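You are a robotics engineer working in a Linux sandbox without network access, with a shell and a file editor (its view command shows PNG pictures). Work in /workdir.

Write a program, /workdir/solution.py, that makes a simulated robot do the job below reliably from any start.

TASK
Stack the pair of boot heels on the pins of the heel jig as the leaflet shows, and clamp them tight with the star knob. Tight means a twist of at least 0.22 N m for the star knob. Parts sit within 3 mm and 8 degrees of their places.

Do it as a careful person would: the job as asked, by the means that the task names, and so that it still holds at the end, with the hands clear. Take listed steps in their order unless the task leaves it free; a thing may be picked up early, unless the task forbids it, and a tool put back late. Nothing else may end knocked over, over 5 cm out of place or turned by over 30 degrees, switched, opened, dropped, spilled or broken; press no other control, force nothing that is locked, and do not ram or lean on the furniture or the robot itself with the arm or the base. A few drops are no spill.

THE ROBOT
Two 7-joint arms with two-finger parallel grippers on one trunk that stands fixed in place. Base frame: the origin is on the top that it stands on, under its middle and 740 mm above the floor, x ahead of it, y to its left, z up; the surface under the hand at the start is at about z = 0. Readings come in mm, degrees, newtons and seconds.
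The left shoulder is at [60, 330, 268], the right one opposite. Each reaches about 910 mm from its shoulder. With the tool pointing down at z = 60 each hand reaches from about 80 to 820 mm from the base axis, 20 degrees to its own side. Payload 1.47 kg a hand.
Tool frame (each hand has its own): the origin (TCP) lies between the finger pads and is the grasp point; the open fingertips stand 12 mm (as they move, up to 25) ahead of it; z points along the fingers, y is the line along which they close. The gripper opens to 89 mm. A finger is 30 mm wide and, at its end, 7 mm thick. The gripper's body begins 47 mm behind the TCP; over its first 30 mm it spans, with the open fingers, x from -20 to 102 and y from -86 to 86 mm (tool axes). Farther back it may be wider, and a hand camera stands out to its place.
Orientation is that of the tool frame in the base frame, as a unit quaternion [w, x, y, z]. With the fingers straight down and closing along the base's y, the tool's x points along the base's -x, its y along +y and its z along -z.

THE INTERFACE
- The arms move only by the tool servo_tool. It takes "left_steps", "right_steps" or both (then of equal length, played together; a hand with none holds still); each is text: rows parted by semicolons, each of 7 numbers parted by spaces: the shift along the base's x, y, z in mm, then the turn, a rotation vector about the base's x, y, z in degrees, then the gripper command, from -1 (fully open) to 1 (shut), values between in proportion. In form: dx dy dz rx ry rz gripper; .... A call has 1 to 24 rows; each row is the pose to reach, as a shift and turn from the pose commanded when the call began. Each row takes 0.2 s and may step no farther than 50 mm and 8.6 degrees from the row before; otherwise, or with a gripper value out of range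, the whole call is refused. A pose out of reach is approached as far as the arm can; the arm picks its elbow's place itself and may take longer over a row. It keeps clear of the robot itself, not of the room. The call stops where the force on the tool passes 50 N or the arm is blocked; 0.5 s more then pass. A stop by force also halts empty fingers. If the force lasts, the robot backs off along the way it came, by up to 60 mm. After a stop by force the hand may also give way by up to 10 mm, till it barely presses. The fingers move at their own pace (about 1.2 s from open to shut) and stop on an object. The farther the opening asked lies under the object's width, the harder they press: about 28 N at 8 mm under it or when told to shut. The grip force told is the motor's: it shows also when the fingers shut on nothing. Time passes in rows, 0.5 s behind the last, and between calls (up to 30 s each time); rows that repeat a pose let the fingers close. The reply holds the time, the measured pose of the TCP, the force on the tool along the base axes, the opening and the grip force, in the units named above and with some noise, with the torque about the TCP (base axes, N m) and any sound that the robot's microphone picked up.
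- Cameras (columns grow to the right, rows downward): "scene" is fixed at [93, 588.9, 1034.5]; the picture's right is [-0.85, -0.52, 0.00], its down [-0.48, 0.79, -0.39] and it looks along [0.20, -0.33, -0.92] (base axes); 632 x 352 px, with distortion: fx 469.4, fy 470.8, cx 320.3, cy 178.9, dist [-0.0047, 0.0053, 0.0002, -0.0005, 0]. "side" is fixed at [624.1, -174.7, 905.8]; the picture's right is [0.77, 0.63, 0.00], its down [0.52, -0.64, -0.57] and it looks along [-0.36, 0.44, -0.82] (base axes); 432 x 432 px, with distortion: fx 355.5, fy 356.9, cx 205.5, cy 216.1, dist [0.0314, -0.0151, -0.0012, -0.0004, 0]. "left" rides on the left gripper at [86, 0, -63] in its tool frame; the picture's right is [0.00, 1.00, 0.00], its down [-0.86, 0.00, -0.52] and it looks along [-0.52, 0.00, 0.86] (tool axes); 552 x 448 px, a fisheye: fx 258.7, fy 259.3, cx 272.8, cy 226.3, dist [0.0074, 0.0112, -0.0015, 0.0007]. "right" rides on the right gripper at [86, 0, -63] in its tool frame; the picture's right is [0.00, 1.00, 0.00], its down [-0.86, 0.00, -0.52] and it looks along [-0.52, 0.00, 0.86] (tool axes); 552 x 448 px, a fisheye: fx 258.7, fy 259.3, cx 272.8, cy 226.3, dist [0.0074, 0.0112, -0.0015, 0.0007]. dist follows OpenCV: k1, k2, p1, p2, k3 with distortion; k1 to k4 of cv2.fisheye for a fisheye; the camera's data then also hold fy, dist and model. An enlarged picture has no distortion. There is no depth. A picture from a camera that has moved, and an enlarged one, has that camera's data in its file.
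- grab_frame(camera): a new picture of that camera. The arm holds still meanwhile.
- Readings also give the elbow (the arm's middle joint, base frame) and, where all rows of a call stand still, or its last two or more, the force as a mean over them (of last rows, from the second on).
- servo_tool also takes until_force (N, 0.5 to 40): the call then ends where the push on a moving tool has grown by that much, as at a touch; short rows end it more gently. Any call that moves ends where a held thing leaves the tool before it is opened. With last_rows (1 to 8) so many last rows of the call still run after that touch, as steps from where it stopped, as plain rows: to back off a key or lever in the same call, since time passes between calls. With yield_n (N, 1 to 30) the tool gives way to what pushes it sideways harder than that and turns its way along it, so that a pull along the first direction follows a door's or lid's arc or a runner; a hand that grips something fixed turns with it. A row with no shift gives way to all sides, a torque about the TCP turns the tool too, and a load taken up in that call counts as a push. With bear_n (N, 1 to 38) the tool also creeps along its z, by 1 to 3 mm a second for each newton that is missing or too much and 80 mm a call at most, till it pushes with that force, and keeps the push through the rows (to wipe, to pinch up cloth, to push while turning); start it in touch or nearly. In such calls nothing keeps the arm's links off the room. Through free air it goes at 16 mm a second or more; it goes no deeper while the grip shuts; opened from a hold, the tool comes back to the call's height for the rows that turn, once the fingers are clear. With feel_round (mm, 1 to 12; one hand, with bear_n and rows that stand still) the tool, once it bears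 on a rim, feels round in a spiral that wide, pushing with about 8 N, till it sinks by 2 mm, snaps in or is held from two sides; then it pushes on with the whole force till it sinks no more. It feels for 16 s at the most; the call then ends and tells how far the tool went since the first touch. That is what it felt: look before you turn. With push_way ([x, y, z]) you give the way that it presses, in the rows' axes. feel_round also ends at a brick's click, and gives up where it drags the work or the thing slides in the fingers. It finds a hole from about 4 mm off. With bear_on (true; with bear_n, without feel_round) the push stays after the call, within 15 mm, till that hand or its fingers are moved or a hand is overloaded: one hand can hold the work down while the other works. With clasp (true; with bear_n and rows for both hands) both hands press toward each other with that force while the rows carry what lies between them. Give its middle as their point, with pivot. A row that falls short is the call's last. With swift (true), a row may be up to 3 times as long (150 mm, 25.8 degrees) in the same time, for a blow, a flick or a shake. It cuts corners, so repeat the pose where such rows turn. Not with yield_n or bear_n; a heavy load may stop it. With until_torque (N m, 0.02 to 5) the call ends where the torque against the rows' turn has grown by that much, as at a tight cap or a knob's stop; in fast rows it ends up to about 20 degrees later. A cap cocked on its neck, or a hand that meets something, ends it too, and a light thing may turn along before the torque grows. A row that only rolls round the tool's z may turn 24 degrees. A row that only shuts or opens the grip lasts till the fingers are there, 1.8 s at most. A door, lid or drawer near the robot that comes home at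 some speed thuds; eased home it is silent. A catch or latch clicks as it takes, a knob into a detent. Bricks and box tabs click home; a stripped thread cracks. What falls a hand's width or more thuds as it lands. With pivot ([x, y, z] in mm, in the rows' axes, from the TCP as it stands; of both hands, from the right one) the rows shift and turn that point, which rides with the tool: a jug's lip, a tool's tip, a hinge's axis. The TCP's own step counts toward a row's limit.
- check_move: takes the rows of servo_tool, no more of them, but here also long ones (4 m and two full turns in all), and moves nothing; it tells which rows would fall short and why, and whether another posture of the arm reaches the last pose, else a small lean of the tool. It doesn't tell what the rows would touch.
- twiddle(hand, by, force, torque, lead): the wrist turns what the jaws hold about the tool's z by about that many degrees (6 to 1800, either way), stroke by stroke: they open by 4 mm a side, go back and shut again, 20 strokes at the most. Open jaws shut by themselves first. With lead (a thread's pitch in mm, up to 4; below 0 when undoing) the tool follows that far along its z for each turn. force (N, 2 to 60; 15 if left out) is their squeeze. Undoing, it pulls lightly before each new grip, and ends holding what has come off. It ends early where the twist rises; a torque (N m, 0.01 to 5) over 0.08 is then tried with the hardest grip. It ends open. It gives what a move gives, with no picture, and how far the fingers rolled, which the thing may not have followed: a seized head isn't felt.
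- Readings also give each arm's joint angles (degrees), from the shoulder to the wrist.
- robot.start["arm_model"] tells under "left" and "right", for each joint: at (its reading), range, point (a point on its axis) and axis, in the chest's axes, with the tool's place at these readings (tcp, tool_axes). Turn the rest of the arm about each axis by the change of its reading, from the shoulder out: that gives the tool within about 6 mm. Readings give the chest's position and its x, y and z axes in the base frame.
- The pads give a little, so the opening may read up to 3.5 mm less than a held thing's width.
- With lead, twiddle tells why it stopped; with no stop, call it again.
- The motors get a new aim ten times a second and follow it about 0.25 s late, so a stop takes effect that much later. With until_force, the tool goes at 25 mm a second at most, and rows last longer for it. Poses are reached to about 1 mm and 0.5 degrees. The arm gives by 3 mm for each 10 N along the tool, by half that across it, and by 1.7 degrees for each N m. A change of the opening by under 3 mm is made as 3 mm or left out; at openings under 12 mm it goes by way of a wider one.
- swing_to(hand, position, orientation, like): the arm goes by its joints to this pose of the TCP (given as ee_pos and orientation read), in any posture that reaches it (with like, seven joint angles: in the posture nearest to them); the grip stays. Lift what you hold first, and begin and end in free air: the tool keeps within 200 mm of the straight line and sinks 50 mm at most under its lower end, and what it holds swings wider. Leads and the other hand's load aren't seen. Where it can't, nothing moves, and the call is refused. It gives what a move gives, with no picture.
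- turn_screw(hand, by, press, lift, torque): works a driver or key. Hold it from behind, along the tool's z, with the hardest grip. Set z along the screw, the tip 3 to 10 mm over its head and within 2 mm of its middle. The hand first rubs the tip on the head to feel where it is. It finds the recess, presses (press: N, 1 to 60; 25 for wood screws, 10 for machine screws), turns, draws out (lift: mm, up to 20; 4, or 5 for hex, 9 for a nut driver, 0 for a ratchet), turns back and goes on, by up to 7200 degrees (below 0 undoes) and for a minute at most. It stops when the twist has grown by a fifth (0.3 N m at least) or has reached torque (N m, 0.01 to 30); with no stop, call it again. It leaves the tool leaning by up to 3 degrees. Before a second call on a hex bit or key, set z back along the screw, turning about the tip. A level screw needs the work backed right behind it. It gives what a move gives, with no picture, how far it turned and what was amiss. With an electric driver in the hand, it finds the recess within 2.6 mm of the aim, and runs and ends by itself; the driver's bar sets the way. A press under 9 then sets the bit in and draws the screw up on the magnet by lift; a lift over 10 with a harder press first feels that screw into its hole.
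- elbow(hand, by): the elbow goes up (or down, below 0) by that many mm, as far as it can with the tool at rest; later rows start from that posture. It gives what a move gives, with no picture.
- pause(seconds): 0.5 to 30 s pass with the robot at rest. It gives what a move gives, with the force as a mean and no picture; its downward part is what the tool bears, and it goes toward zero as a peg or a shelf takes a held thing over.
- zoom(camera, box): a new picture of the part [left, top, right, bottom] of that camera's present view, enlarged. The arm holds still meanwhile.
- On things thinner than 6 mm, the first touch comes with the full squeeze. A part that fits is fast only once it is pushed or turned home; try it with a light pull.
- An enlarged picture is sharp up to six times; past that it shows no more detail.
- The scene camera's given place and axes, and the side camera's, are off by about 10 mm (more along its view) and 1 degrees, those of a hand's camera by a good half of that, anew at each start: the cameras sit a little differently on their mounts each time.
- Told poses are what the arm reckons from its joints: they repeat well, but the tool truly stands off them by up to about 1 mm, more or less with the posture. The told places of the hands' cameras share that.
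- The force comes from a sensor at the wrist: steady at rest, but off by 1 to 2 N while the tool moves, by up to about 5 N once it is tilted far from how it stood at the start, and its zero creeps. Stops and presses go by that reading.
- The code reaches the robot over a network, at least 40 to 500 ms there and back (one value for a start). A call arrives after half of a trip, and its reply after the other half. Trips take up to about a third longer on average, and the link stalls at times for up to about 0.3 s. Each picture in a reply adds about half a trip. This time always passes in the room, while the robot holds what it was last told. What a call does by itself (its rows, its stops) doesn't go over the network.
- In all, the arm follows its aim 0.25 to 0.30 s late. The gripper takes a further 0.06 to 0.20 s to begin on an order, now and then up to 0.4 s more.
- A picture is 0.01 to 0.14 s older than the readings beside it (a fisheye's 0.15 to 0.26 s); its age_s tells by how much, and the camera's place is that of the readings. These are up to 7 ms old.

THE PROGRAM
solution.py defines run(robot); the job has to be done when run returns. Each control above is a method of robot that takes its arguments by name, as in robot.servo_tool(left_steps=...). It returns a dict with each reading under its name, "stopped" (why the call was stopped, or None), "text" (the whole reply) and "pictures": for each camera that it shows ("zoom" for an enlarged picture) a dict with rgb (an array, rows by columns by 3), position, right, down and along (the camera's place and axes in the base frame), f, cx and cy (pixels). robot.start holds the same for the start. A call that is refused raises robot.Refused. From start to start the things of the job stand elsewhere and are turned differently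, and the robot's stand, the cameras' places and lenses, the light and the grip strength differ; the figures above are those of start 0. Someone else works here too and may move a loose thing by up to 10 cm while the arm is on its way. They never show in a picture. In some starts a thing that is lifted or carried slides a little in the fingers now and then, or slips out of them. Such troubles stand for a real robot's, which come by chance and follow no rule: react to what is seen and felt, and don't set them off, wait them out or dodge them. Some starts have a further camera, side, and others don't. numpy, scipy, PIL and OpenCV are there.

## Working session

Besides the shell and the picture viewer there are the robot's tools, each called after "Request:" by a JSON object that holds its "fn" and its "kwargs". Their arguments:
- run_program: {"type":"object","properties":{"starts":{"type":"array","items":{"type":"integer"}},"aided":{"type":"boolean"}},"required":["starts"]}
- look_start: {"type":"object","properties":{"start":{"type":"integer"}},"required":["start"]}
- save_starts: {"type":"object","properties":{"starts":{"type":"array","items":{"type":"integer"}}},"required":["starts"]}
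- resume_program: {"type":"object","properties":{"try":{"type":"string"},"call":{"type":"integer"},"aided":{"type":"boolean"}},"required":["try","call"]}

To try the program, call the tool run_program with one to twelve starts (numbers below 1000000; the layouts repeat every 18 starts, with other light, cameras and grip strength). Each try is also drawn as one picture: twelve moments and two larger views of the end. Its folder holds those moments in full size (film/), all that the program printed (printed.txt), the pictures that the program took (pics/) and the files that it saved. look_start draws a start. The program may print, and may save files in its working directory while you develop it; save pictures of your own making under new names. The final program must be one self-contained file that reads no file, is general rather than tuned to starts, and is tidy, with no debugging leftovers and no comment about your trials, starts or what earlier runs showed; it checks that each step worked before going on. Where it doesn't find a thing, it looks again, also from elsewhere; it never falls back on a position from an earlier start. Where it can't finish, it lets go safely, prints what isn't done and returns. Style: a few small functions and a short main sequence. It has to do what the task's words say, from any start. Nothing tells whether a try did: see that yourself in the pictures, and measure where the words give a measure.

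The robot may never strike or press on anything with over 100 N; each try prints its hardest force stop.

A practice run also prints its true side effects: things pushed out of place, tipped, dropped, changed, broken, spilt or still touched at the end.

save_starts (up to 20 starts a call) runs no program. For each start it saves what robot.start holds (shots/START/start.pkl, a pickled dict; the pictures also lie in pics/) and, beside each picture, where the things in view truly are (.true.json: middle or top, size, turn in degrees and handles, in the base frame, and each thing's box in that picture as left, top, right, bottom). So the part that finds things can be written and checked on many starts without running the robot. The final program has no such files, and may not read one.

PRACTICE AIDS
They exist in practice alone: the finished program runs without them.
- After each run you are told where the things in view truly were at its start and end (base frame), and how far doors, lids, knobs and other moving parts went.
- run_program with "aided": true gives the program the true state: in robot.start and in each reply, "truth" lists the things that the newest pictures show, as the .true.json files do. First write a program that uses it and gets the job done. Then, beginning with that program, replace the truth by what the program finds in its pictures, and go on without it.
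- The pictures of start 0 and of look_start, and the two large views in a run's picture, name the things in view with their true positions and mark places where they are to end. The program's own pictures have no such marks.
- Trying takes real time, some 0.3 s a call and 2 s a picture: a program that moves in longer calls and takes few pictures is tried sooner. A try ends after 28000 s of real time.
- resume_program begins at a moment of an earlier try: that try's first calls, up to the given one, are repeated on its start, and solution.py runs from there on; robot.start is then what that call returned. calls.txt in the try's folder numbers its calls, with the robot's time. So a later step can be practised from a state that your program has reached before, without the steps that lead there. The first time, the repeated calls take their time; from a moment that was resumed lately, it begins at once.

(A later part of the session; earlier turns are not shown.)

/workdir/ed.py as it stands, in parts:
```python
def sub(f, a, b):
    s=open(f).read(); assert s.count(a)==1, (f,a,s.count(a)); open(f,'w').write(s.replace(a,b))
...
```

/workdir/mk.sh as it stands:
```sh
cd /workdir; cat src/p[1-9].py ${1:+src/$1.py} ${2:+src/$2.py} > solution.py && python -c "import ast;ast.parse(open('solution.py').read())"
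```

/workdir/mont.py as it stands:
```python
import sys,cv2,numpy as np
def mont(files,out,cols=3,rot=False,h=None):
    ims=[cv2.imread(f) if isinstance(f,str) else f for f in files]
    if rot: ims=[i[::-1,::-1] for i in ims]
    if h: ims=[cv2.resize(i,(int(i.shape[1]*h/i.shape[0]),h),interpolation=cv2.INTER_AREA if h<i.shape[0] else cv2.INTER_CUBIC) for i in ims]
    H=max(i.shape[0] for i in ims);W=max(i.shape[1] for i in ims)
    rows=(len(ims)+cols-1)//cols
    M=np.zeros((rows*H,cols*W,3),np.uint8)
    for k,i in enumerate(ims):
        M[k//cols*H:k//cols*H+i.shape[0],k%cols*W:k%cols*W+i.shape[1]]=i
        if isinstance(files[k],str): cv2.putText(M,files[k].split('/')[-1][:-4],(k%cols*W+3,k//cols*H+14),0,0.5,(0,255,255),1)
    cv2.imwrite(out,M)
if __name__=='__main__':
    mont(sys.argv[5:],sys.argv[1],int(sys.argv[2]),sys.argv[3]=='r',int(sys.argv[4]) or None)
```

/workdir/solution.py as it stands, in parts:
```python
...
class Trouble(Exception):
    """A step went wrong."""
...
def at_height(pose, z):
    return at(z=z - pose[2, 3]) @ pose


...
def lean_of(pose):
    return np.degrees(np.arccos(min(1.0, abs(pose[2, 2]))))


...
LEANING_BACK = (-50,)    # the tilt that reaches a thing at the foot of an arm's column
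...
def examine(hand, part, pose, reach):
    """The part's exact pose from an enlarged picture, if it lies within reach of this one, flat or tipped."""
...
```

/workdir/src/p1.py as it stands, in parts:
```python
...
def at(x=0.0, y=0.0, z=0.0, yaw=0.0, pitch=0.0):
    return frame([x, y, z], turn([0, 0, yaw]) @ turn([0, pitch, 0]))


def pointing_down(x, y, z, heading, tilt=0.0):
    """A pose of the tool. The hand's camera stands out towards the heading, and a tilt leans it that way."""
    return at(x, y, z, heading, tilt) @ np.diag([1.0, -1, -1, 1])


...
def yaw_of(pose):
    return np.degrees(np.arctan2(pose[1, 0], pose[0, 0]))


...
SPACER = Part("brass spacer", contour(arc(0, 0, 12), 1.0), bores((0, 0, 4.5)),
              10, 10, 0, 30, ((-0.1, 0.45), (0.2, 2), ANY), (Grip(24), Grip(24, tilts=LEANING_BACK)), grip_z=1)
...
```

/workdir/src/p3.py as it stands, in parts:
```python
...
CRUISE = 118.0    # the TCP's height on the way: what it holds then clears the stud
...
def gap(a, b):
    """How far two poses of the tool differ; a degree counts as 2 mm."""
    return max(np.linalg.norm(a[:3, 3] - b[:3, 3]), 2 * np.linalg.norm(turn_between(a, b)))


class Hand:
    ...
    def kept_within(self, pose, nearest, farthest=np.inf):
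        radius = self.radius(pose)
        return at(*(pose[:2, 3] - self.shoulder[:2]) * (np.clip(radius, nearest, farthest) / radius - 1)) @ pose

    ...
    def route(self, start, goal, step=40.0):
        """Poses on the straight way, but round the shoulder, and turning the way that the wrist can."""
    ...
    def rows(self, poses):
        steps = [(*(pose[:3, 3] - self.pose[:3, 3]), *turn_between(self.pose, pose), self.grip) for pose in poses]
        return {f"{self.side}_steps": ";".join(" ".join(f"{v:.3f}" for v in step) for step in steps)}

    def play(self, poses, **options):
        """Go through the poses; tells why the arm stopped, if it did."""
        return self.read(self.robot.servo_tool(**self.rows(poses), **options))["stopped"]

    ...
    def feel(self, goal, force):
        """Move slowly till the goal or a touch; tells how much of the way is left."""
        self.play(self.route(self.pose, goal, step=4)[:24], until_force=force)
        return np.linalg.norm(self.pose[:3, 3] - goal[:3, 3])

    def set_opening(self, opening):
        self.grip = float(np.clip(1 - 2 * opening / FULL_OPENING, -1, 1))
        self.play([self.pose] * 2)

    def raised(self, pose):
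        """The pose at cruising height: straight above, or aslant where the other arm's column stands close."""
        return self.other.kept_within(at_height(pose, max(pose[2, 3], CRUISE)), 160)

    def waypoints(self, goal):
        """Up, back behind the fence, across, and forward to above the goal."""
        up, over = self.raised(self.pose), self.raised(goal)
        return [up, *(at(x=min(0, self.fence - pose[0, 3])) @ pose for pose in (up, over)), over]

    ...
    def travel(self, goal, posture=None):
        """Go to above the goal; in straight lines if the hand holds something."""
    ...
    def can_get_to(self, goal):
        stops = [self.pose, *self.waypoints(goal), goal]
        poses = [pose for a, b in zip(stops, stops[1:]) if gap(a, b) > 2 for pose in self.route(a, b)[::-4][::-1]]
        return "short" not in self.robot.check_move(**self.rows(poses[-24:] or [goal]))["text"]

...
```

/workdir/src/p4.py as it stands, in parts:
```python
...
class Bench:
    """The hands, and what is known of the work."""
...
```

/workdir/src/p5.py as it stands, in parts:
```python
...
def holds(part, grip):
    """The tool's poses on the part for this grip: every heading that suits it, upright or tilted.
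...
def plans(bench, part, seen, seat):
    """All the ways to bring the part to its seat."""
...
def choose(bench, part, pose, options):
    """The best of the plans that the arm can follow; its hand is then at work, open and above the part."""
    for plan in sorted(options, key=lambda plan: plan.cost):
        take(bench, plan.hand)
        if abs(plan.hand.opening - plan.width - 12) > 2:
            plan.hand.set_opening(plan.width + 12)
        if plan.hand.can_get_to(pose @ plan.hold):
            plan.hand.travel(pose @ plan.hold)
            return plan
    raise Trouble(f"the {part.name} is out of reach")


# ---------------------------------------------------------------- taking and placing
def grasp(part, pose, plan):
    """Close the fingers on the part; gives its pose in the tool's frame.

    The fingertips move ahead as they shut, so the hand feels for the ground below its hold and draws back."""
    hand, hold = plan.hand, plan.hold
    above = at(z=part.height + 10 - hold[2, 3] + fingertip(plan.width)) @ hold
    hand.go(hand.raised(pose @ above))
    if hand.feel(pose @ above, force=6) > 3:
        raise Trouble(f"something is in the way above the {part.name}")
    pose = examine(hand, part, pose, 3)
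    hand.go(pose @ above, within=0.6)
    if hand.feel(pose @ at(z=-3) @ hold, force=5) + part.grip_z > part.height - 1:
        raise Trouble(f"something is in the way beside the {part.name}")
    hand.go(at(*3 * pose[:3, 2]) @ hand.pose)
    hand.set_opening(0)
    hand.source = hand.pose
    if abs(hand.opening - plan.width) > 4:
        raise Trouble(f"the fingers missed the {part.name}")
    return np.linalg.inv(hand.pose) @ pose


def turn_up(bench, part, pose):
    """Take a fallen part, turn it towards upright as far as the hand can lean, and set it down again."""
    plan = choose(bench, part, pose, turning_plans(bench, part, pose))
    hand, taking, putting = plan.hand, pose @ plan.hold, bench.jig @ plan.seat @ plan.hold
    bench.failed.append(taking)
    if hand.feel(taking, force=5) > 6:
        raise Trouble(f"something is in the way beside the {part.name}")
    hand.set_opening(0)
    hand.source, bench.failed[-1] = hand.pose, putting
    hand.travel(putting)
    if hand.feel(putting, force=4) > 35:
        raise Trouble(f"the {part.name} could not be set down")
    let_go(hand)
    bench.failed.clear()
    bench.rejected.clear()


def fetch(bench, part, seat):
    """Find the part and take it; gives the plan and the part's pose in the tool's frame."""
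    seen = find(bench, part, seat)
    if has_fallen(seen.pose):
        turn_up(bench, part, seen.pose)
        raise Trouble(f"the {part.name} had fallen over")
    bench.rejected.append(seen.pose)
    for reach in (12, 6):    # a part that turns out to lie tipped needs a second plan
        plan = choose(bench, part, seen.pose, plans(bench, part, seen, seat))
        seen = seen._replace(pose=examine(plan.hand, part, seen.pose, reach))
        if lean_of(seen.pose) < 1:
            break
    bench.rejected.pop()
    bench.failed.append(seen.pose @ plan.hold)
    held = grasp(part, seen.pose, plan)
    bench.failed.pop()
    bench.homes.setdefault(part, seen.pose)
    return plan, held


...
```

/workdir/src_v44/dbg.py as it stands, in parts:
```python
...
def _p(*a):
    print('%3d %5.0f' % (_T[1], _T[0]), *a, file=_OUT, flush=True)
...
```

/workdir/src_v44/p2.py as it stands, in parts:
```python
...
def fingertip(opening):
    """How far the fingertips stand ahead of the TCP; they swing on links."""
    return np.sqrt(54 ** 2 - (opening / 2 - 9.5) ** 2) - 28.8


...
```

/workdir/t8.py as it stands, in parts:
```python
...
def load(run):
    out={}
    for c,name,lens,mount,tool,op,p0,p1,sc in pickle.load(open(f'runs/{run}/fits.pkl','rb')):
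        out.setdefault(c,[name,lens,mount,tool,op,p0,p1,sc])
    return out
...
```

Request:
{"fn": "resume_program", "kwargs": {"try": "044_start101", "call": 349}}

```text
start 101: the program ran to its end; ended at 1167 s after 269 calls; force stops 1, the hardest at 72 N; side effects: none; picture: runs/048_start101/film.png
truly, at the start (base frame, mm): rubber top piece middle [460.0, 394.0, 25.0], turned -99.0 degrees; rubber top piece middle [163.0, -102.0, 25.0], turned -116.0 degrees; dark leather lift middle [359.0, 311.0, 24.0], turned -93.0 degrees; dark leather lift middle [208.0, -22.0, 24.0], turned -119.0 degrees; pale leather lift middle [368.0, 403.0, 24.0], turned -96.0 degrees; pale leather lift middle [243.0, -147.0, 24.0], turned -119.0 degrees; fibre seat lift middle [450.0, 302.0, 24.0], turned -96.0 degrees; fibre seat lift middle [288.0, -67.0, 24.0], turned -122.0 degrees; press plate middle [437.0, 154.0, 18.0], turned -96.0 degrees; brass spacer middle [126.0, 201.0, 5.0], turned -66.0 degrees; star knob middle [466.0, -26.0, 14.0], turned -96.0 degrees; lift board middle [409.0, 353.0, 11.0], turned -96.0 degrees; lift board middle [225.0, -84.0, 11.0], turned -119.0 degrees; wooden block middle [437.0, 154.0, 7.0], turned -96.0 degrees; heel leaflet middle [632.0, 90.0, 133.0], turned -90.0 degrees
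truly, at the end (base frame, mm): rubber top piece middle [319.0, 133.0, 16.0], turned -90.0 degrees; rubber top piece middle [319.0, 47.0, 15.0], turned -90.0 degrees; dark leather lift middle [319.0, 133.0, 22.0], turned -90.0 degrees; dark leather lift middle [319.0, 47.0, 22.0], turned -90.0 degrees; pale leather lift middle [318.0, 133.0, 28.0], turned -90.0 degrees; pale leather lift middle [318.0, 47.0, 28.0], turned -90.0 degrees; fibre seat lift middle [318.0, 133.0, 34.0], turned -90.0 degrees; fibre seat lift middle [318.0, 47.0, 34.0], turned -90.0 degrees; press plate middle [319.0, 90.0, 41.0], turned -90.0 degrees; brass spacer middle [319.0, 90.0, 50.0], turned -106.0 degrees; star knob middle [318.0, 90.0, 68.0], turned -70.0 degrees; wooden block middle [437.0, 154.0, 7.0], turned -96.0 degrees; lift board middle [225.0, -84.0, 11.0], turned -119.0 degrees; lift board middle [409.0, 353.0, 11.0], turned -96.0 degrees; heel leaflet middle [632.0, 90.0, 133.0], turned -90.0 degrees; hook punch middle [315.0, -302.0, 31.0], turned 90.0 degrees
Looking again: something is in the way above the brass spacer.
Looking again: the right arm stopped: stopped (right hand): the force on the tool passed its limit at 72 N (the readings are from after the stop); the commanded pose is now the measured one.
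Looking again: the star knob had fallen over.
```

```bash
cd /workdir && cut -c1-200 runs/048_start101/dbg.txt | head -60
```

```text
 18   609 cal right [ 4.68  0.37 -2.05  0.31  0.78 -0.45] [319.82  90.75] -0.0
 32   633 survey ['right']
 32   633 FIND brass spacer 0.89 [ 68.   239.32   0.  ] 15
 36   642   plan right cost 142 w 24 head -45 tilt 26 seat 60
 38   643   exam 0.99 [ 68.   239.75   0.44] [0.11 0.41 0.44 0.   0.   4.13] lean 0
 40   651   feel left [ 0.87 -4.43  5.01] F [-0.7  0.3 -0.7]
 40   651   !! grasp something is in the way above the brass spacer
 40   651   !! fetch something is in the way above the brass spacer
 57   680 survey ['right']
 57   680 FIND brass spacer 0.90 [ 68.   239.13   0.  ] 15
106   708   plan right cost 267 w 24 head 105 tilt 50 seat 60
108   709   exam 0.98 [ 68.47 238.86   0.56] [ 0.38 -0.38  0.56  0.    0.    0.06] lean 0
109   716   feel left [0.64 0.23 0.5 ] F [-0.7  0.2 -0.9]
111   717   exam 0.94 [ 67.96 238.82   1.03] [-0.5   0.09  0.48  0.    0.   -0.42] lean 0
113   721     stopped: stopped in row 5 (right hand): the force on the tool changed by as much as was asked; the commanded pose now lies on the row's line, as far along as t
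113   721   feel left [-0.69 -0.31  1.12] F [-0.4  0.7 -0.3]
115   724   grasp w 23.0
119   730   jig 0.75 [-0.23 -0.74  0.47  0.    0.   -0.12]
122   734   inhand 1.00 [ 0.6   0.85  0.11 -0.9  -2.02 -0.14] w 23.0
122   734     F [-1.0, 0.1, -1.2] [ 0.07 -0.15 -0.12]
127   742   feel left [-0.21 -0.14  0.5 ] F [-1.   0.2 -0.3]
132   748   seated True 0.94 [ 0.11 -0.73  0.85  0.06 -0.01 -0.23]
132   748 FIND star knob 0.82 [466.   -25.37   0.  ] 23
135   755     stopped: stopped (right hand): the force on the tool passed its limit at 72 N (the readings are from after the stop); the commanded pose is now the measured on
135   755   !! choose the right arm stopped: stopped (right hand): the force on the tool passed its limit at 72 N (the readings are from after the stop); the commanded pose is now the measured one
135   755   !! fetch the right arm stopped: stopped (right hand): the force on the tool passed its limit at 72 N (the readings are from after the stop); the commanded pose is now the measured one
152   787 survey ['right']
171   816   FALLEN? [472.   -26.38   0.  ] ['0.74 L180 w-28', '0.72 L179 w34', '0.69 L180 w-7', '0.66 L179 w8']
171   816 FIND star knob 0.74 [466.6  -24.76  42.16] -36
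176   838   plan right cost 35 w 19.98920625028839 head 174 tilt 26 seat 0
177   842   feel left [-0.53 -0.14  0.29] F [-1.   0.3 -1.3]
184   863     stopped: stopped in row 18 (right hand): the force on the tool changed by as much as was asked; the commanded pose now lies on the row's line, as far along as 
184   863   feel left [-0.81  1.26 30.89] F [-1.3 -0.1 -0.9]
186   867   TURNED
186   867   !! fetch the star knob had fallen over
203   898 survey ['right']
203   898 FIND star knob 0.85 [466.   -24.47   0.  ] 23
221   930 cal left [-0.3   1.44  5.36  0.19  0.31  0.17] [318.48  89.84] -0.15
225   937   plan left cost 40 w 40.5 head -157 tilt 0 seat -60
227   938   exam 0.93 [466.73 -25.35   1.19] [ 0.32 -1.09  1.19  0.    0.    0.33] lean 0
228   942   feel left [0.07 0.35 0.19] F [ 0.4 -0.5 -0.6]
230   944   exam 0.96 [466.97 -25.15   0.72] [ 0.3   0.08 -0.48  0.    0.   -0.13] lean 0
232   949   feel left [-0.17 -0.45  0.07] F [ 0.3 -0.2  0.1]
234   952   grasp w 40.0
239   960   jig 0.57 [ 0.85 -0.01  1.8   0.    0.   -0.12]
242   964   inhand 0.95 [-0.53  0.45  0.62  0.26  1.09  1.01] w 40.0
242   964     F [0.4, -0.2, -0.4] [0.04 0.05 0.  ]
247   971     stopped: stopped in row 3 (left hand): the force on the tool changed by as much as was asked; the commanded pose now lies on the row's line, as far along as th
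247   971   feel left [-1.38 -1.01  0.33] F [-2.2 -0.9  1.9]
252   977   seated True 0.95 [-0.57  0.63  1.81  0.38  1.15 -0.66]
254   979   exam 0.94 [318.35  88.81  63.59] [-0.83  0.63  2.09  0.    0.   -0.8 ] lean 0
256   983   feel left [ 0.22 -0.24  0.28] F [ 0.  -0.3 -0.1]
257  1051     twiddle 1040.0 [318.2, 90.3, 89.4]
258  1116     twiddle 900.0 [318.8, 90.0, 87.7]
259  1153     twiddle 273.0 [317.9, 90.4, 86.5]
259  1153     stopped: the twist at the wrist rose to the torque asked for
266  1164   TWIST True [0.   0.03 0.37 0.51 0.59 0.61 0.67 0.  ]
269  1166   seated True 0.88 [-0.08  0.79  0.26  0.11 -0.04  1.25]
269  1166 DONE
269  1166 END max left elbow 381.0
```

```bash
cd /workdir && sed -n 478,490p runs/048_start101/calls.txt; ls runs/048_start101/film; cat > src/probe2.py <<'EOF'


def _run(robot):
    r = robot.pause(seconds=0.5)
    _p(r['text'])
    for c in ('scene', 'right', 'left'):
        robot.grab_frame(camera=c)
EOF
sh mk.sh dbg probe2
```

```text
478 745.1 s servo_tool
479 746.5 s servo_tool
480 747.8 s pause
481 748.2 s zoom
482 752.1 s servo_tool
483 752.6 s check_move
484 754.6 s swing_to
485 757.0 s pause
486 758.4 s servo_tool
487 763.0 s swing_to
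488 764.9 s servo_tool
489 765.3 s grab_frame
490 768.1 s swing_to
00_582s.png
01_614s.png
02_651s.png
03_686s.png
04_722s.png
05_763s.png
06_853s.png
07_898s.png
08_946s.png
09_1051s.png
10_1116s.png
11_1167s.png
```

View /workdir/runs/048_start101/film.png

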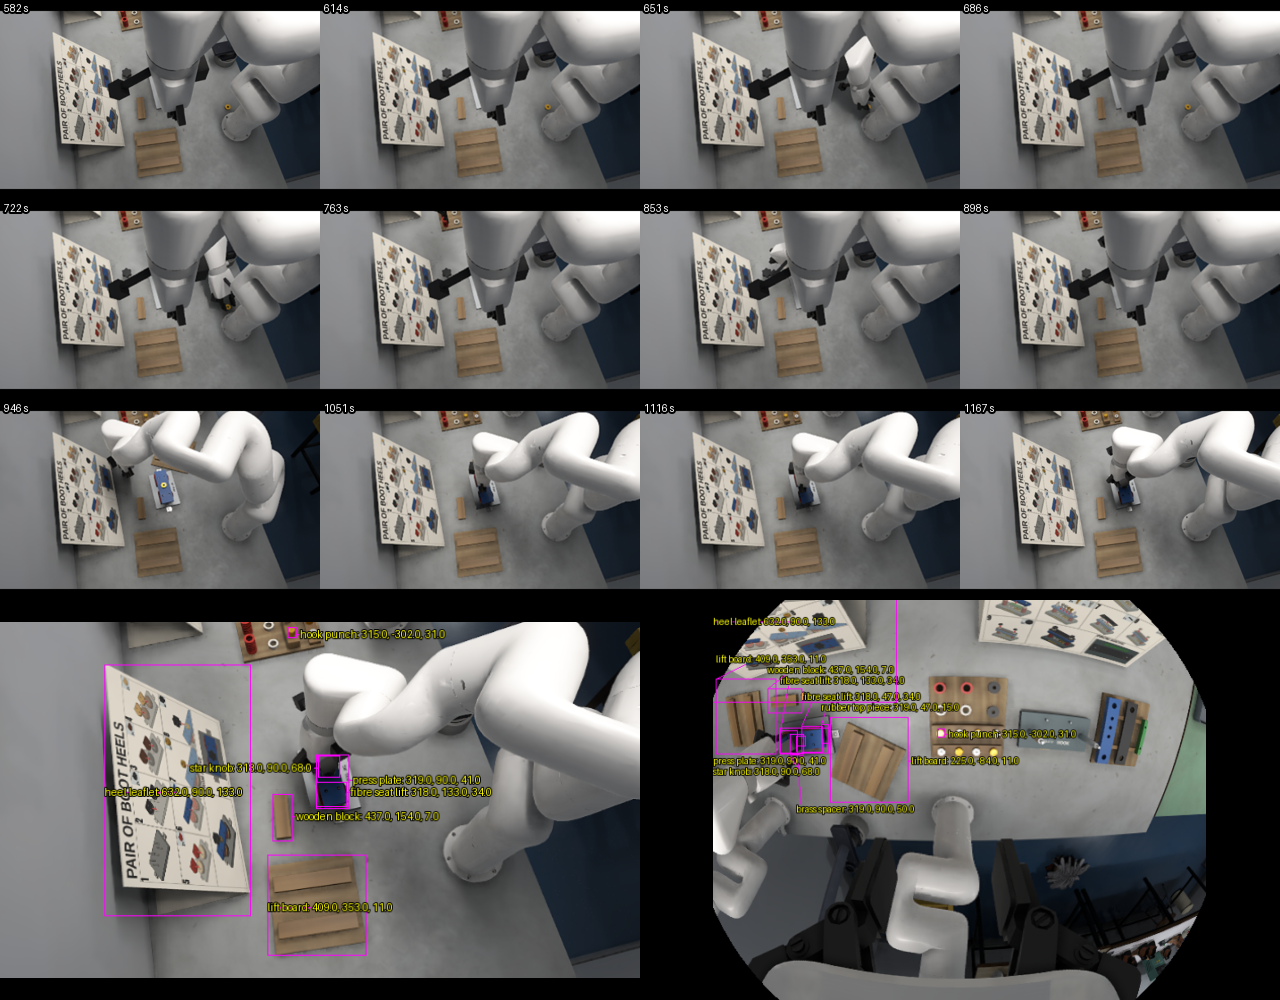

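Request:
{"fn": "resume_program", "kwargs": {"try": "048_start101", "call": 484}}

```text
start 101: the program ran to its end; ended at 758 s after 4 calls; force stops 1, the hardest at 71 N; side effects: none; picture: runs/049_start101/film.png
truly, at the start (base frame, mm): rubber top piece middle [460.0, 394.0, 25.0], turned -99.0 degrees; rubber top piece middle [163.0, -102.0, 25.0], turned -116.0 degrees; dark leather lift middle [359.0, 311.0, 24.0], turned -93.0 degrees; dark leather lift middle [208.0, -22.0, 24.0], turned -119.0 degrees; pale leather lift middle [368.0, 403.0, 24.0], turned -96.0 degrees; pale leather lift middle [243.0, -147.0, 24.0], turned -119.0 degrees; fibre seat lift middle [450.0, 302.0, 24.0], turned -96.0 degrees; fibre seat lift middle [288.0, -67.0, 24.0], turned -122.0 degrees; press plate middle [437.0, 154.0, 18.0], turned -96.0 degrees; brass spacer middle [126.0, 201.0, 5.0], turned -66.0 degrees; star knob middle [466.0, -26.0, 14.0], turned -96.0 degrees; lift board middle [409.0, 353.0, 11.0], turned -96.0 degrees; lift board middle [225.0, -84.0, 11.0], turned -119.0 degrees; wooden block middle [437.0, 154.0, 7.0], turned -96.0 degrees; heel leaflet middle [632.0, 90.0, 133.0], turned -90.0 degrees
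truly, at the end (base frame, mm): rubber top piece middle [319.0, 133.0, 15.0], turned -90.0 degrees; rubber top piece middle [319.0, 47.0, 15.0], turned -90.0 degrees; dark leather lift middle [319.0, 133.0, 22.0], turned -90.0 degrees; dark leather lift middle [319.0, 47.0, 22.0], turned -90.0 degrees; pale leather lift middle [318.0, 133.0, 28.0], turned -90.0 degrees; pale leather lift middle [318.0, 47.0, 28.0], turned -90.0 degrees; fibre seat lift middle [318.0, 133.0, 34.0], turned -90.0 degrees; fibre seat lift middle [318.0, 47.0, 34.0], turned -90.0 degrees; press plate middle [319.0, 90.0, 41.0], turned -90.0 degrees; brass spacer middle [319.0, 90.0, 50.0], turned -107.0 degrees; star knob middle [466.0, -26.0, 14.0], turned -96.0 degrees; wooden block middle [437.0, 154.0, 7.0], turned -96.0 degrees; lift board middle [225.0, -84.0, 11.0], turned -119.0 degrees; lift board middle [409.0, 353.0, 11.0], turned -96.0 degrees; heel leaflet middle [632.0, 90.0, 133.0], turned -90.0 degrees; hook punch middle [315.0, -302.0, 31.0], turned 90.0 degrees
```

```bash
cd /workdir && cat runs/049_start101/dbg.txt; ls runs/049_start101/pics | tail -8; python mont.py /tmp/m.png 3 3 420 $(ls -t runs/049_start101/pics/*.png | head -3)
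```

```text
  1     0 time_s: 756.1
left_ee_pos: [359.9, 330.2, 520.2]
left_orientation: [0.001, 1.0, -0.002, 0.002]
left_ft_force: [0.2, -0.2, -0.4]
left_mean force: [0.29, -0.21, -0.29]
left_moment: [0.05, 0.02, 0.0]
left_grip_width: 61.4
left_grasp_force: 0.1
left_joint angles: [-14.8, -22.3, 9.2, 88.3, 3.9, 113.4, -4.9]
left_elbow: [0.8, 306.0, 558.9]
right_ee_pos: [342.8, 105.4, 98.6]
right_orientation: [-0.071, 0.599, 0.759, 0.243]
right_ft_force: [-2.1, 2.4, -0.9]
right_mean force: [-2.03, 2.41, -0.8]
right_moment: [0.17, -0.13, -0.16]
right_grip_width: 57.3
right_grasp_force: 0.7
right_joint angles: [21.2, 13.1, 34.2, 141.5, 1.0, -0.8, -51.5]
right_elbow: [151.1, -263.1, 544.1]
chest position: [-0.2, 0.1, 268.0]
chest axes: [[1.0, 0.0, 0.0], [0.0, 1.0, 0.0], [0.0, 0.0, 1.0]]
stops so far: 1, the hardest at 71 N
  4     0 END max left elbow 0
539_scene.json
539_scene.png
540_right.json
540_right.png
541_left.json
541_left.png
```

View /tmp/m.png

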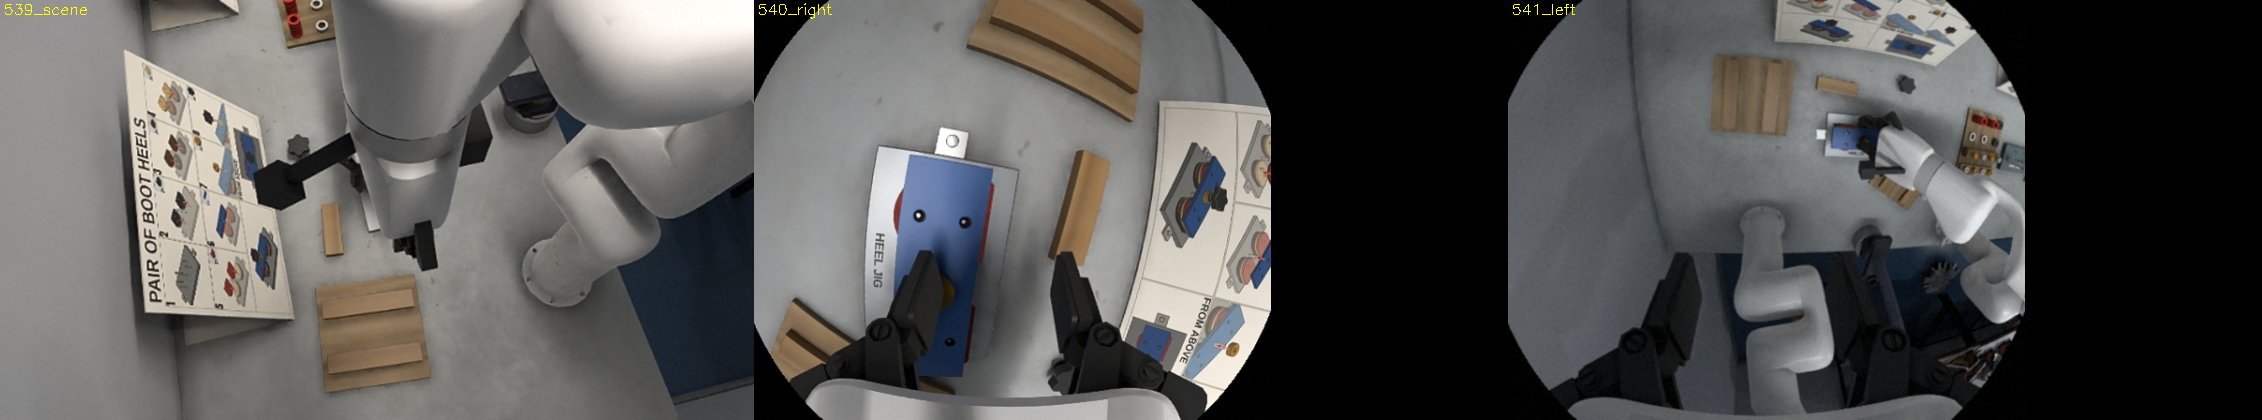

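```bash
cd /workdir && python - <<'EOF'
from ed import *
sub('src/p3.py', '''        """The pose at cruising height: straight above, or aslant where the other arm's column stands close."""
        return self.other.kept_within(at_height(pose, max(pose[2, 3], CRUISE)), 160)
''', '''        """The pose at cruising height: straight above, or aslant where the other arm's column stands close.

        A leaning hand cruises higher, as its fingers dip when it swings upright."""
        height = CRUISE + 140 * (1 + pose[2, 2])
        return self.other.kept_within(at_height(pose, max(pose[2, 3], height)), 160)
''')
sub('src/p3.py', '''        self.play(self.route(self.pose, goal, step=4)[:24], until_force=force)
''', '''        step = max(4, np.linalg.norm(self.pose[:3, 3] - goal[:3, 3]) / 23)
        self.play(self.route(self.pose, goal, step)[:24], until_force=force)
''')
sub('src/p5.py', '''            return plan
    raise Trouble(f"the {part.name} is out of reach")
''', '''            return plan
    bench.rejected.append(pose)
    raise Trouble(f"the {part.name} is out of reach")
''')
sub('src/p5.py', '''    bench.rejected.append(seen.pose)
    for reach in (12, 6):    # a part that turns out to lie tipped needs a second plan
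        plan = choose(bench, part, seen.pose, plans(bench, part, seen, seat))
        seen = seen._replace(pose=examine(plan.hand, part, seen.pose, reach))
        if lean_of(seen.pose) < 1:
            break
    bench.rejected.pop()
''', '''    for reach in (12, 6):    # a part that turns out to lie tipped needs a second plan
        plan = choose(bench, part, seen.pose, plans(bench, part, seen, seat))
        bench.rejected.append(seen.pose)
        seen = seen._replace(pose=examine(plan.hand, part, seen.pose, reach))
        bench.rejected.pop()
        if lean_of(seen.pose) < 1:
            break
''')
sub('src/p5.py', '''    hand.source, bench.failed[-1] = hand.pose, putting
''', '''    hand.source = hand.pose
    if hand.opening < plan.width / 2:
        raise Trouble(f"the fingers missed the {part.name}")
    bench.failed[-1] = putting
''')
EOF
grep -n "rejected" src/p[1-5].py; sh mk.sh && awk 'length>120' solution.py
cat > src/lean.py <<'EOF'

_drawbacks = drawbacks
def drawbacks(bench, part, seen, grip, hold):
    return _drawbacks(bench, part, seen, grip, hold) - 400 * (grip.tilts == LEANING_BACK)
EOF
sh mk.sh dbg resume2
```

```text
src/p4.py:22:        self.rejected = []  # for the part in hand: where it seemed to lie but did not,
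src/p4.py:174:                    and all(apart(seen.pose, pose) > 15 for pose in taken + bench.rejected)):
src/p5.py:103:    bench.rejected.append(pose)
src/p5.py:147:    bench.rejected.clear()
src/p5.py:158:        bench.rejected.append(seen.pose)
src/p5.py:160:        bench.rejected.pop()
src/p5.py:251:    bench.rejected, bench.failed, bench.mishaps, plan = [], [], [], None
```

Request:
{"fn": "resume_program", "kwargs": {"try": "044_start101", "call": 349}}

```text
start 101: the program ran to its end; ended at 1790 s after 1341 calls; force stops 0; side effects: none; picture: runs/050_start101/film.png
truly, at the start (base frame, mm): rubber top piece middle [460.0, 394.0, 25.0], turned -99.0 degrees; rubber top piece middle [163.0, -102.0, 25.0], turned -116.0 degrees; dark leather lift middle [359.0, 311.0, 24.0], turned -93.0 degrees; dark leather lift middle [208.0, -22.0, 24.0], turned -119.0 degrees; pale leather lift middle [368.0, 403.0, 24.0], turned -96.0 degrees; pale leather lift middle [243.0, -147.0, 24.0], turned -119.0 degrees; fibre seat lift middle [450.0, 302.0, 24.0], turned -96.0 degrees; fibre seat lift middle [288.0, -67.0, 24.0], turned -122.0 degrees; press plate middle [437.0, 154.0, 18.0], turned -96.0 degrees; brass spacer middle [126.0, 201.0, 5.0], turned -66.0 degrees; star knob middle [466.0, -26.0, 14.0], turned -96.0 degrees; lift board middle [409.0, 353.0, 11.0], turned -96.0 degrees; lift board middle [225.0, -84.0, 11.0], turned -119.0 degrees; wooden block middle [437.0, 154.0, 7.0], turned -96.0 degrees; heel leaflet middle [632.0, 90.0, 133.0], turned -90.0 degrees
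truly, at the end (base frame, mm): rubber top piece middle [319.0, 133.0, 15.0], turned -90.0 degrees; rubber top piece middle [319.0, 47.0, 15.0], turned -90.0 degrees; dark leather lift middle [319.0, 133.0, 22.0], turned -90.0 degrees; dark leather lift middle [319.0, 47.0, 22.0], turned -90.0 degrees; pale leather lift middle [318.0, 133.0, 28.0], turned -90.0 degrees; pale leather lift middle [318.0, 47.0, 28.0], turned -90.0 degrees; fibre seat lift middle [318.0, 133.0, 34.0], turned -90.0 degrees; fibre seat lift middle [318.0, 47.0, 34.0], turned -90.0 degrees; press plate middle [319.0, 90.0, 41.0], turned -90.0 degrees; brass spacer middle [67.0, 239.0, 5.0], turned -63.0 degrees; star knob middle [466.0, -26.0, 14.0], turned -96.0 degrees; lift board middle [225.0, -84.0, 11.0], turned -119.0 degrees; wooden block middle [437.0, 154.0, 7.0], turned -96.0 degrees; lift board middle [409.0, 353.0, 11.0], turned -96.0 degrees
Looking again: something is in the way above the brass spacer.
Looking again: something is in the way above the brass spacer.
Looking again: something is in the way above the brass spacer.
Looking again: something is in the way above the brass spacer.
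Looking again: something is in the way above the brass spacer.
Looking again: something is in the way above the brass spacer.
Looking again: something is in the way above the brass spacer.
Looking again: something is in the way above the brass spacer.
Looking again: something is in the way above the brass spacer.
Looking again: something is in the way above the brass spacer.
Looking again: something is in the way above the brass spacer.
Looking again: something is in the way above the brass spacer.
Looking again: something is in the way above the brass spacer.
Looking again: something is in the way above the brass spacer.
Looking again: something is in the way above the brass spacer.
Looking again: something is in the way above the brass spacer.
  _run(_Count(robot))
    ~~~~^^^^^^^^^^^^^^^
  File "solution.py", line 1196, in _run
    plan = stack(bench, part, seat)
  File "solution.py", line 1032, in stack
    raise Trouble(f"the {part.name} could not be put in its place")
<run_path>.Trouble: the brass spacer could not be put in its place
```

```bash
cd /workdir && cut -c1-200 runs/050_start101/dbg.txt | head -60
```

```text
 18   609 cal right [ 4.86  0.18 -2.07  0.3   0.76 -0.44] [319.97  90.76] -0.01
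 32   634 survey ['right']
 32   634 FIND brass spacer 0.88 [ 68.   238.83   0.  ] 15
 36   643   plan right cost 135 w 24 head -45 tilt 26 seat 60
 38   644   exam 1.00 [ 68.2  239.59   0.23] [0.39 0.69 0.23 0.   0.   4.11] lean 0
 40   652   feel left [ 0.17 -4.08  6.03] F [-0.8  0.  -1. ]
 40   652   !! grasp something is in the way above the brass spacer
 40   652   !! fetch something is in the way above the brass spacer
 57   679 survey ['right']
 57   679 FIND brass spacer 0.90 [ 68.   238.85   0.  ] 15
109   706   plan right cost 272 w 24 head -45 tilt 26 seat 60
111   707   exam 1.00 [ 68.07 239.64   0.11] [0.27 0.75 0.11 0.   0.   4.17] lean 0
113   715   feel left [ 0.99 -3.73  5.15] F [-0.8  0.4 -0.6]
113   715   !! grasp something is in the way above the brass spacer
113   715   !! fetch something is in the way above the brass spacer
130   744 survey ['right']
130   744 FIND brass spacer 0.81 [ 68.   239.24   0.  ] 15
196   796 cal left [-1.13  1.73  5.29  0.24  0.57  0.01] [318.38  89.6 ] 0.08
213   810   plan right cost 439 w 24 head -45 tilt 26 seat 60
215   811   exam 1.00 [ 67.92 239.61   0.48] [0.02 0.38 0.48 0.   0.   3.91] lean 0
217   819   feel left [ 0.47 -4.26  5.37] F [-1.   0.5 -1.3]
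217   819   !! grasp something is in the way above the brass spacer
217   819   !! fetch something is in the way above the brass spacer
234   850 survey ['right']
234   850 FIND brass spacer 0.89 [ 68.   239.65   0.  ] 15
300   887   plan right cost 582 w 24 head -45 tilt 26 seat 60
302   888   exam 0.99 [ 68.22 239.76   0.21] [0.24 0.04 0.21 0.   0.   3.95] lean 0
304   897   feel left [ 0.27 -3.82  6.14] F [-0.8  0.6 -1.1]
304   897   !! grasp something is in the way above the brass spacer
304   897   !! fetch something is in the way above the brass spacer
321   924 survey ['right']
321   924 FIND brass spacer 0.90 [ 68.   239.75   0.  ] 15
387   960   plan right cost 722 w 24 head -45 tilt 26 seat 60
389   962   exam 0.99 [ 68.09 239.84   0.29] [ 0.11  0.06  0.29  0.    0.   -0.31] lean 0
390   968   feel left [ 1.06 -3.9   5.47] F [-1.2  0.2 -1.2]
390   968   !! grasp something is in the way above the brass spacer
390   968   !! fetch something is in the way above the brass spacer
407   996 survey ['right']
407   996 FIND brass spacer 0.79 [ 68.   240.04   0.  ] 15
473  1033   plan right cost 884 w 24 head -45 tilt 26 seat 60
475  1034   exam 0.99 [ 68.35 239.74   0.39] [ 0.26 -0.37  0.39  0.    0.    4.34] lean 0
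477  1042   feel left [ 0.69 -4.16  7.06] F [-0.7  0.2 -1. ]
477  1042   !! grasp something is in the way above the brass spacer
477  1042   !! fetch something is in the way above the brass spacer
494  1071 survey ['right']
494  1071 FIND brass spacer 0.89 [ 68.   239.26   0.  ] 15
560  1107   plan right cost 1040 w 24 head -45 tilt 26 seat 60
562  1109   exam 0.99 [ 68.15 239.78   0.37] [0.28 0.46 0.37 0.   0.   3.99] lean 0
564  1116   feel left [ 0.23 -4.04  6.19] F [-0.8  0.  -1. ]
564  1116   !! grasp something is in the way above the brass spacer
564  1116   !! fetch something is in the way above the brass spacer
581  1145 survey ['right']
581  1145 FIND brass spacer 0.90 [ 68.   238.93   0.  ] 15
647  1180   plan right cost 1175 w 24 head -45 tilt 26 seat 60
649  1182   exam 1.00 [ 68.35 239.81   0.33] [0.57 0.76 0.33 0.   0.   4.22] lean 0
651  1190   feel left [ 0.7  -4.31  6.22] F [-0.9 -0.2 -0.9]
651  1190   !! grasp something is in the way above the brass spacer
651  1190   !! fetch something is in the way above the brass spacer
668  1220 survey ['right']
668  1220 FIND brass spacer 0.81 [ 70.   238.29   0.  ] 15
```

```bash
cd /workdir && cat > src/reach2.py <<'EOF'


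def _run(robot):
    start = pickle.load(open('/workdir/shots/0/start.pkl', 'rb'))
    pics = {side: robot.grab_frame(camera=side)['pictures'][side] for side in ('left', 'right')}
    start.update(robot.pause(seconds=0.5)); start['pictures'] = pics
    class R:
        def __getattr__(s, k): return start if k == 'start' else getattr(robot, k)
    bench = Bench(R())
    r, l = bench.hands
    r.set_opening(36)
    goal = at(68, 239.7, 0, 19) @ [h for h in holds(SPACER, SPACER.grips[0]) if abs(yaw_of(h) + 60) < 1][-1]
    r.travel(goal)
    above = at_height(goal, 20 + fingertip(24))
    _p('check', robot.check_move(**r.rows([above, goal]))['text'])
    r.feel(above, 6); _p(r.last['text'])
    r.travel(pointing_down(330, 160, 290, -60))
    pts = [(68, 239.7)] + [(60 + rad * np.cos(np.radians(b)), 330 + rad * np.sin(np.radians(b))) for rad, b in ((85, -90), (85, -50), (100, -115), (100, -20))]
    for x, y in pts:
        _p('target', x, y)
        for keep in (160, 210, 240):
            line = ''
            for heading, tilt in [(h, -50) for h in range(45, 180, 15)] + [(h, 26) for h in (-60, -45, -30)]:
                goal = pointing_down(x, y, 1 + 15 * np.sin(np.radians(max(tilt, 0))), heading, tilt) @ at(x=15 * (tilt < 0), z=-fingertip(24))
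                stops = [r.pose, l.kept_within(r.raised(goal), keep), at(z=18) @ goal, goal]
                poses = [pose for a, b in zip(stops, stops[1:]) if gap(a, b) > 2 for pose in r.route(a, b)[::-4][::-1]]
                text = robot.check_move(**r.rows(poses[-24:]))['text']
                line += ' %d:%s' % (heading, 'Y' if 'short' not in text else '%d' % (int(text.split('row ')[1].split(',')[0].split(' ')[0]) - len(poses)))
            _p('%4d' % keep, line)
EOF
sh mk.sh dbg reach2
```

```text
(no output)
```

Request:
{"fn": "resume_program", "kwargs": {"try": "044_start101", "call": 349}}

```text
start 101: the program ran to its end; ended at 666 s after 189 calls; force stops 0; side effects: none; picture: runs/051_start101/film.png
truly, at the start (base frame, mm): rubber top piece middle [460.0, 394.0, 25.0], turned -99.0 degrees; rubber top piece middle [163.0, -102.0, 25.0], turned -116.0 degrees; dark leather lift middle [359.0, 311.0, 24.0], turned -93.0 degrees; dark leather lift middle [208.0, -22.0, 24.0], turned -119.0 degrees; pale leather lift middle [368.0, 403.0, 24.0], turned -96.0 degrees; pale leather lift middle [243.0, -147.0, 24.0], turned -119.0 degrees; fibre seat lift middle [450.0, 302.0, 24.0], turned -96.0 degrees; fibre seat lift middle [288.0, -67.0, 24.0], turned -122.0 degrees; press plate middle [437.0, 154.0, 18.0], turned -96.0 degrees; brass spacer middle [126.0, 201.0, 5.0], turned -66.0 degrees; star knob middle [466.0, -26.0, 14.0], turned -96.0 degrees; lift board middle [409.0, 353.0, 11.0], turned -96.0 degrees; lift board middle [225.0, -84.0, 11.0], turned -119.0 degrees; wooden block middle [437.0, 154.0, 7.0], turned -96.0 degrees; heel leaflet middle [632.0, 90.0, 133.0], turned -90.0 degrees
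truly, at the end (base frame, mm): rubber top piece middle [319.0, 133.0, 15.0], turned -90.0 degrees; rubber top piece middle [319.0, 47.0, 15.0], turned -90.0 degrees; dark leather lift middle [319.0, 133.0, 22.0], turned -90.0 degrees; dark leather lift middle [319.0, 47.0, 22.0], turned -90.0 degrees; pale leather lift middle [318.0, 133.0, 28.0], turned -90.0 degrees; pale leather lift middle [318.0, 47.0, 28.0], turned -90.0 degrees; fibre seat lift middle [318.0, 133.0, 34.0], turned -90.0 degrees; fibre seat lift middle [318.0, 47.0, 34.0], turned -90.0 degrees; press plate middle [319.0, 90.0, 41.0], turned -90.0 degrees; brass spacer middle [67.0, 239.0, 5.0], turned -63.0 degrees; star knob middle [466.0, -26.0, 14.0], turned -96.0 degrees; wooden block middle [437.0, 154.0, 7.0], turned -96.0 degrees; lift board middle [409.0, 353.0, 11.0], turned -96.0 degrees; heel leaflet middle [632.0, 90.0, 133.0], turned -90.0 degrees; lift board middle [225.0, -84.0, 11.0], turned -119.0 degrees
```

```bash
cd /workdir && cut -c1-400 runs/051_start101/dbg.txt | grep -v "^left_\|^chest"
```

```text
  6   589 check right hand would fall short: row 1 (row 1: the arm would meet the robot's body; short by 9.0 mm and 0.0 degrees; another posture of the arm reaches the last pose)
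  7   595   feel left [ 0.48 -3.67  6.36] F [-0.5  0.5 -1.1]
  7   595 time_s: 595.1
right_ee_pos: [76.8, 228.8, 51.5]
right_orientation: [-0.08, 0.912, -0.342, -0.21]
right_ft_force: [-0.5, 0.5, -1.1]
right_moment: [-0.02, -0.02, -0.03]
right_grip_width: 36.5
right_grasp_force: 0.0
right_joint angles: [54.7, 28.9, 30.5, 121.1, 22.2, 20.8, 101.4]
right_elbow: [142.9, -167.1, 503.0]
right hand out of reach, approached as far as the arm can: row 23 (row 23: the arm would meet the robot's body; short by 3.0 mm and 0.0 degrees)
right joints allow a turn about the tool's z of: [90.0, 0.0]
  9   599 target 68 239.7
 21   599  160  45:-3 60:-3 75:-1 90:-1 105:-1 120:-1 135:-2 150:-3 165:-3 -60:Y -45:-1 -30:-1
 33   599  210  45:-3 60:-3 75:-1 90:Y 105:Y 120:-1 135:-3 150:-4 165:-4 -60:Y -45:-1 -30:-1
 45   599  240  45:-3 60:-3 75:-1 90:Y 105:0 120:-1 135:-3 150:-4 165:-4 -60:Y -45:-1 -30:-1
 45   599 target 60.00000000000001 245.0
 57   599  160  45:-3 60:-4 75:-1 90:-1 105:-1 120:-1 135:-2 150:-3 165:-3 -60:-1 -45:-1 -30:-1
 69   599  210  45:-3 60:-3 75:-3 90:-1 105:-1 120:-1 135:-3 150:-4 165:-4 -60:-1 -45:-1 -30:-1
 81   599  240  45:-3 60:-3 75:-2 90:-1 105:-1 120:-1 135:-3 150:-4 165:-4 -60:-1 -45:-1 -30:-1
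 81   599 target 114.63694682335586 264.88622233488684
 93   599  160  45:-2 60:-1 75:-1 90:-1 105:-1 120:-1 135:-2 150:-3 165:-3 -60:-1 -45:-1 -30:-1
105   599  210  45:-1 60:-1 75:-1 90:-1 105:-1 120:-1 135:-3 150:-4 165:-4 -60:-1 -45:-1 -30:-1
117   599  240  45:-1 60:-1 75:-1 90:-1 105:-1 120:-1 135:-3 150:-4 165:-4 -60:-1 -45:-1 -30:-1
117   599 target 17.73817382593007 239.369221296335
129   599  160  45:-4 60:-4 75:-4 90:-4 105:-4 120:-3 135:-4 150:-4 165:-4 -60:-2 -45:-2 -30:-2
141   599  210  45:-4 60:-3 75:-2 90:-2 105:-2 120:-1 135:-4 150:-5 165:-5 -60:-1 -45:-1 -30:-1
153   599  240  45:-4 60:-4 75:-4 90:-3 105:-3 120:-3 135:-3 150:-4 165:-5 -60:-1 -45:-1 -30:-1
153   599 target 153.96926207859084 295.7979856674331
165   599  160  45:-2 60:-1 75:-1 90:-1 105:-1 120:-1 135:-2 150:-3 165:-3 -60:-1 -45:-1 -30:Y
177   599  210  45:-1 60:-1 75:-1 90:-1 105:-1 120:-1 135:-2 150:-3 165:-3 -60:-1 -45:Y -30:Y
189   599  240  45:-1 60:-1 75:-1 90:-1 105:-1 120:-1 135:-3 150:-4 165:-4 -60:-1 -45:Y -30:Y
189   599 END max left elbow 306.0
```

```bash
cd /workdir && python - <<'EOF'
from ed import *
sub('src/p3.py', '''        height = CRUISE + 140 * (1 + pose[2, 2])
        return self.other.kept_within(at_height(pose, max(pose[2, 3], height)), 160)
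''', '''        extra = 140 * (1 + pose[2, 2])
        return self.other.kept_within(at_height(pose, max(pose[2, 3], CRUISE + extra)), 160 + extra)
''')
sub('src/p3.py', '''        stops = [self.pose, *self.waypoints(goal), goal]
''', '''        stops = [self.pose, *self.waypoints(goal), goal @ at(z=-20), goal]
''')
sub('src/p5.py', '''    above = at(z=part.height + 10 - hold[2, 3] + fingertip(plan.width)) @ hold
''', '''    above = hold @ at(z=(part.height + 10 + fingertip(plan.width) - hold[2, 3]) / hold[2, 2])    # back along the fingers
''')
EOF
sh mk.sh && awk 'length>120' solution.py
cat > src/reach2.py <<'EOF'


def _run(robot):
    start = pickle.load(open('/workdir/shots/0/start.pkl', 'rb'))
    pics = {side: robot.grab_frame(camera=side)['pictures'][side] for side in ('left', 'right')}
    start.update(robot.pause(seconds=0.5)); start['pictures'] = pics
    class R:
        def __getattr__(s, k): return start if k == 'start' else getattr(robot, k)
    bench = Bench(R())
    r, l = bench.hands
    r.set_opening(36)
    r.travel(pointing_down(330, 160, 290, -60))
    pts = [(68, 239.7)] + [(60 + rad * np.cos(np.radians(b)), 330 + rad * np.sin(np.radians(b))) for rad, b in ((85, -90), (85, -50), (100, -115), (100, -50), (100, -20))]
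    for x, y in pts:
        _p('target', x, y)
        line = ''
        for heading, tilt in [(h, -50) for h in range(45, 180, 15)] + [(h, 26) for h in (-60, -45, -30)]:
            goal = pointing_down(x, y, 1 + 15 * np.sin(np.radians(max(tilt, 0))), heading, tilt) @ at(x=15 * (tilt < 0), z=-fingertip(24))
            line += ' %d:%s' % (heading, 'Y' if r.can_get_to(goal) else '.')
        _p(line)
EOF
sh mk.sh dbg reach2
```

```text
    above = hold @ at(z=(part.height + 10 + fingertip(plan.width) - hold[2, 3]) / hold[2, 2])    # back along the fingers
```

Request:
{"fn": "resume_program", "kwargs": {"try": "044_start101", "call": 349}}

```text
start 101: the program ran to its end; ended at 616 s after 77 calls; force stops 0; side effects: none; picture: runs/052_start101/film.png
truly, at the start (base frame, mm): rubber top piece middle [460.0, 394.0, 25.0], turned -99.0 degrees; rubber top piece middle [163.0, -102.0, 25.0], turned -116.0 degrees; dark leather lift middle [359.0, 311.0, 24.0], turned -93.0 degrees; dark leather lift middle [208.0, -22.0, 24.0], turned -119.0 degrees; pale leather lift middle [368.0, 403.0, 24.0], turned -96.0 degrees; pale leather lift middle [243.0, -147.0, 24.0], turned -119.0 degrees; fibre seat lift middle [450.0, 302.0, 24.0], turned -96.0 degrees; fibre seat lift middle [288.0, -67.0, 24.0], turned -122.0 degrees; press plate middle [437.0, 154.0, 18.0], turned -96.0 degrees; brass spacer middle [126.0, 201.0, 5.0], turned -66.0 degrees; star knob middle [466.0, -26.0, 14.0], turned -96.0 degrees; lift board middle [409.0, 353.0, 11.0], turned -96.0 degrees; lift board middle [225.0, -84.0, 11.0], turned -119.0 degrees; wooden block middle [437.0, 154.0, 7.0], turned -96.0 degrees; heel leaflet middle [632.0, 90.0, 133.0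], turned -90.0 degrees
truly, at the end (base frame, mm): rubber top piece middle [319.0, 133.0, 15.0], turned -90.0 degrees; rubber top piece middle [319.0, 47.0, 15.0], turned -90.0 degrees; dark leather lift middle [319.0, 133.0, 22.0], turned -90.0 degrees; dark leather lift middle [319.0, 47.0, 22.0], turned -90.0 degrees; pale leather lift middle [318.0, 133.0, 28.0], turned -90.0 degrees; pale leather lift middle [318.0, 47.0, 28.0], turned -90.0 degrees; fibre seat lift middle [318.0, 133.0, 34.0], turned -90.0 degrees; fibre seat lift middle [318.0, 47.0, 34.0], turned -90.0 degrees; press plate middle [319.0, 90.0, 41.0], turned -90.0 degrees; brass spacer middle [67.0, 239.0, 5.0], turned -63.0 degrees; star knob middle [466.0, -26.0, 14.0], turned -96.0 degrees; wooden block middle [437.0, 154.0, 7.0], turned -96.0 degrees; lift board middle [409.0, 353.0, 11.0], turned -96.0 degrees; heel leaflet middle [632.0, 90.0, 133.0], turned -90.0 degrees; lift board middle [225.0, -84.0, 11.0], turned -119.0 degrees
```

```bash
cd /workdir && cut -c1-400 runs/052_start101/dbg.txt | grep -v "^left_\|^chest"
```

```text
  5   588 target 68 239.7
 17   588  45:. 60:. 75:. 90:Y 105:Y 120:. 135:. 150:. 165:. -60:Y -45:Y -30:.
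 17   588 target 60.00000000000001 245.0
 29   588  45:. 60:. 75:. 90:Y 105:Y 120:. 135:. 150:. 165:. -60:Y -45:. -30:.
 29   588 target 114.63694682335586 264.88622233488684
 41   588  45:. 60:. 75:. 90:. 105:. 120:. 135:. 150:. 165:. -60:Y -45:Y -30:.
 41   588 target 17.73817382593007 239.369221296335
 53   588  45:. 60:. 75:. 90:. 105:. 120:. 135:. 150:. 165:. -60:. -45:. -30:.
 53   588 target 124.27876096865394 253.3955556881022
 65   588  45:. 60:. 75:Y 90:Y 105:Y 120:. 135:. 150:. 165:. -60:Y -45:Y -30:Y
 65   588 target 153.96926207859084 295.7979856674331
 77   588  45:. 60:. 75:. 90:. 105:. 120:. 135:. 150:. 165:. -60:Y -45:Y -30:Y
 77   588 END max left elbow 306.0
```

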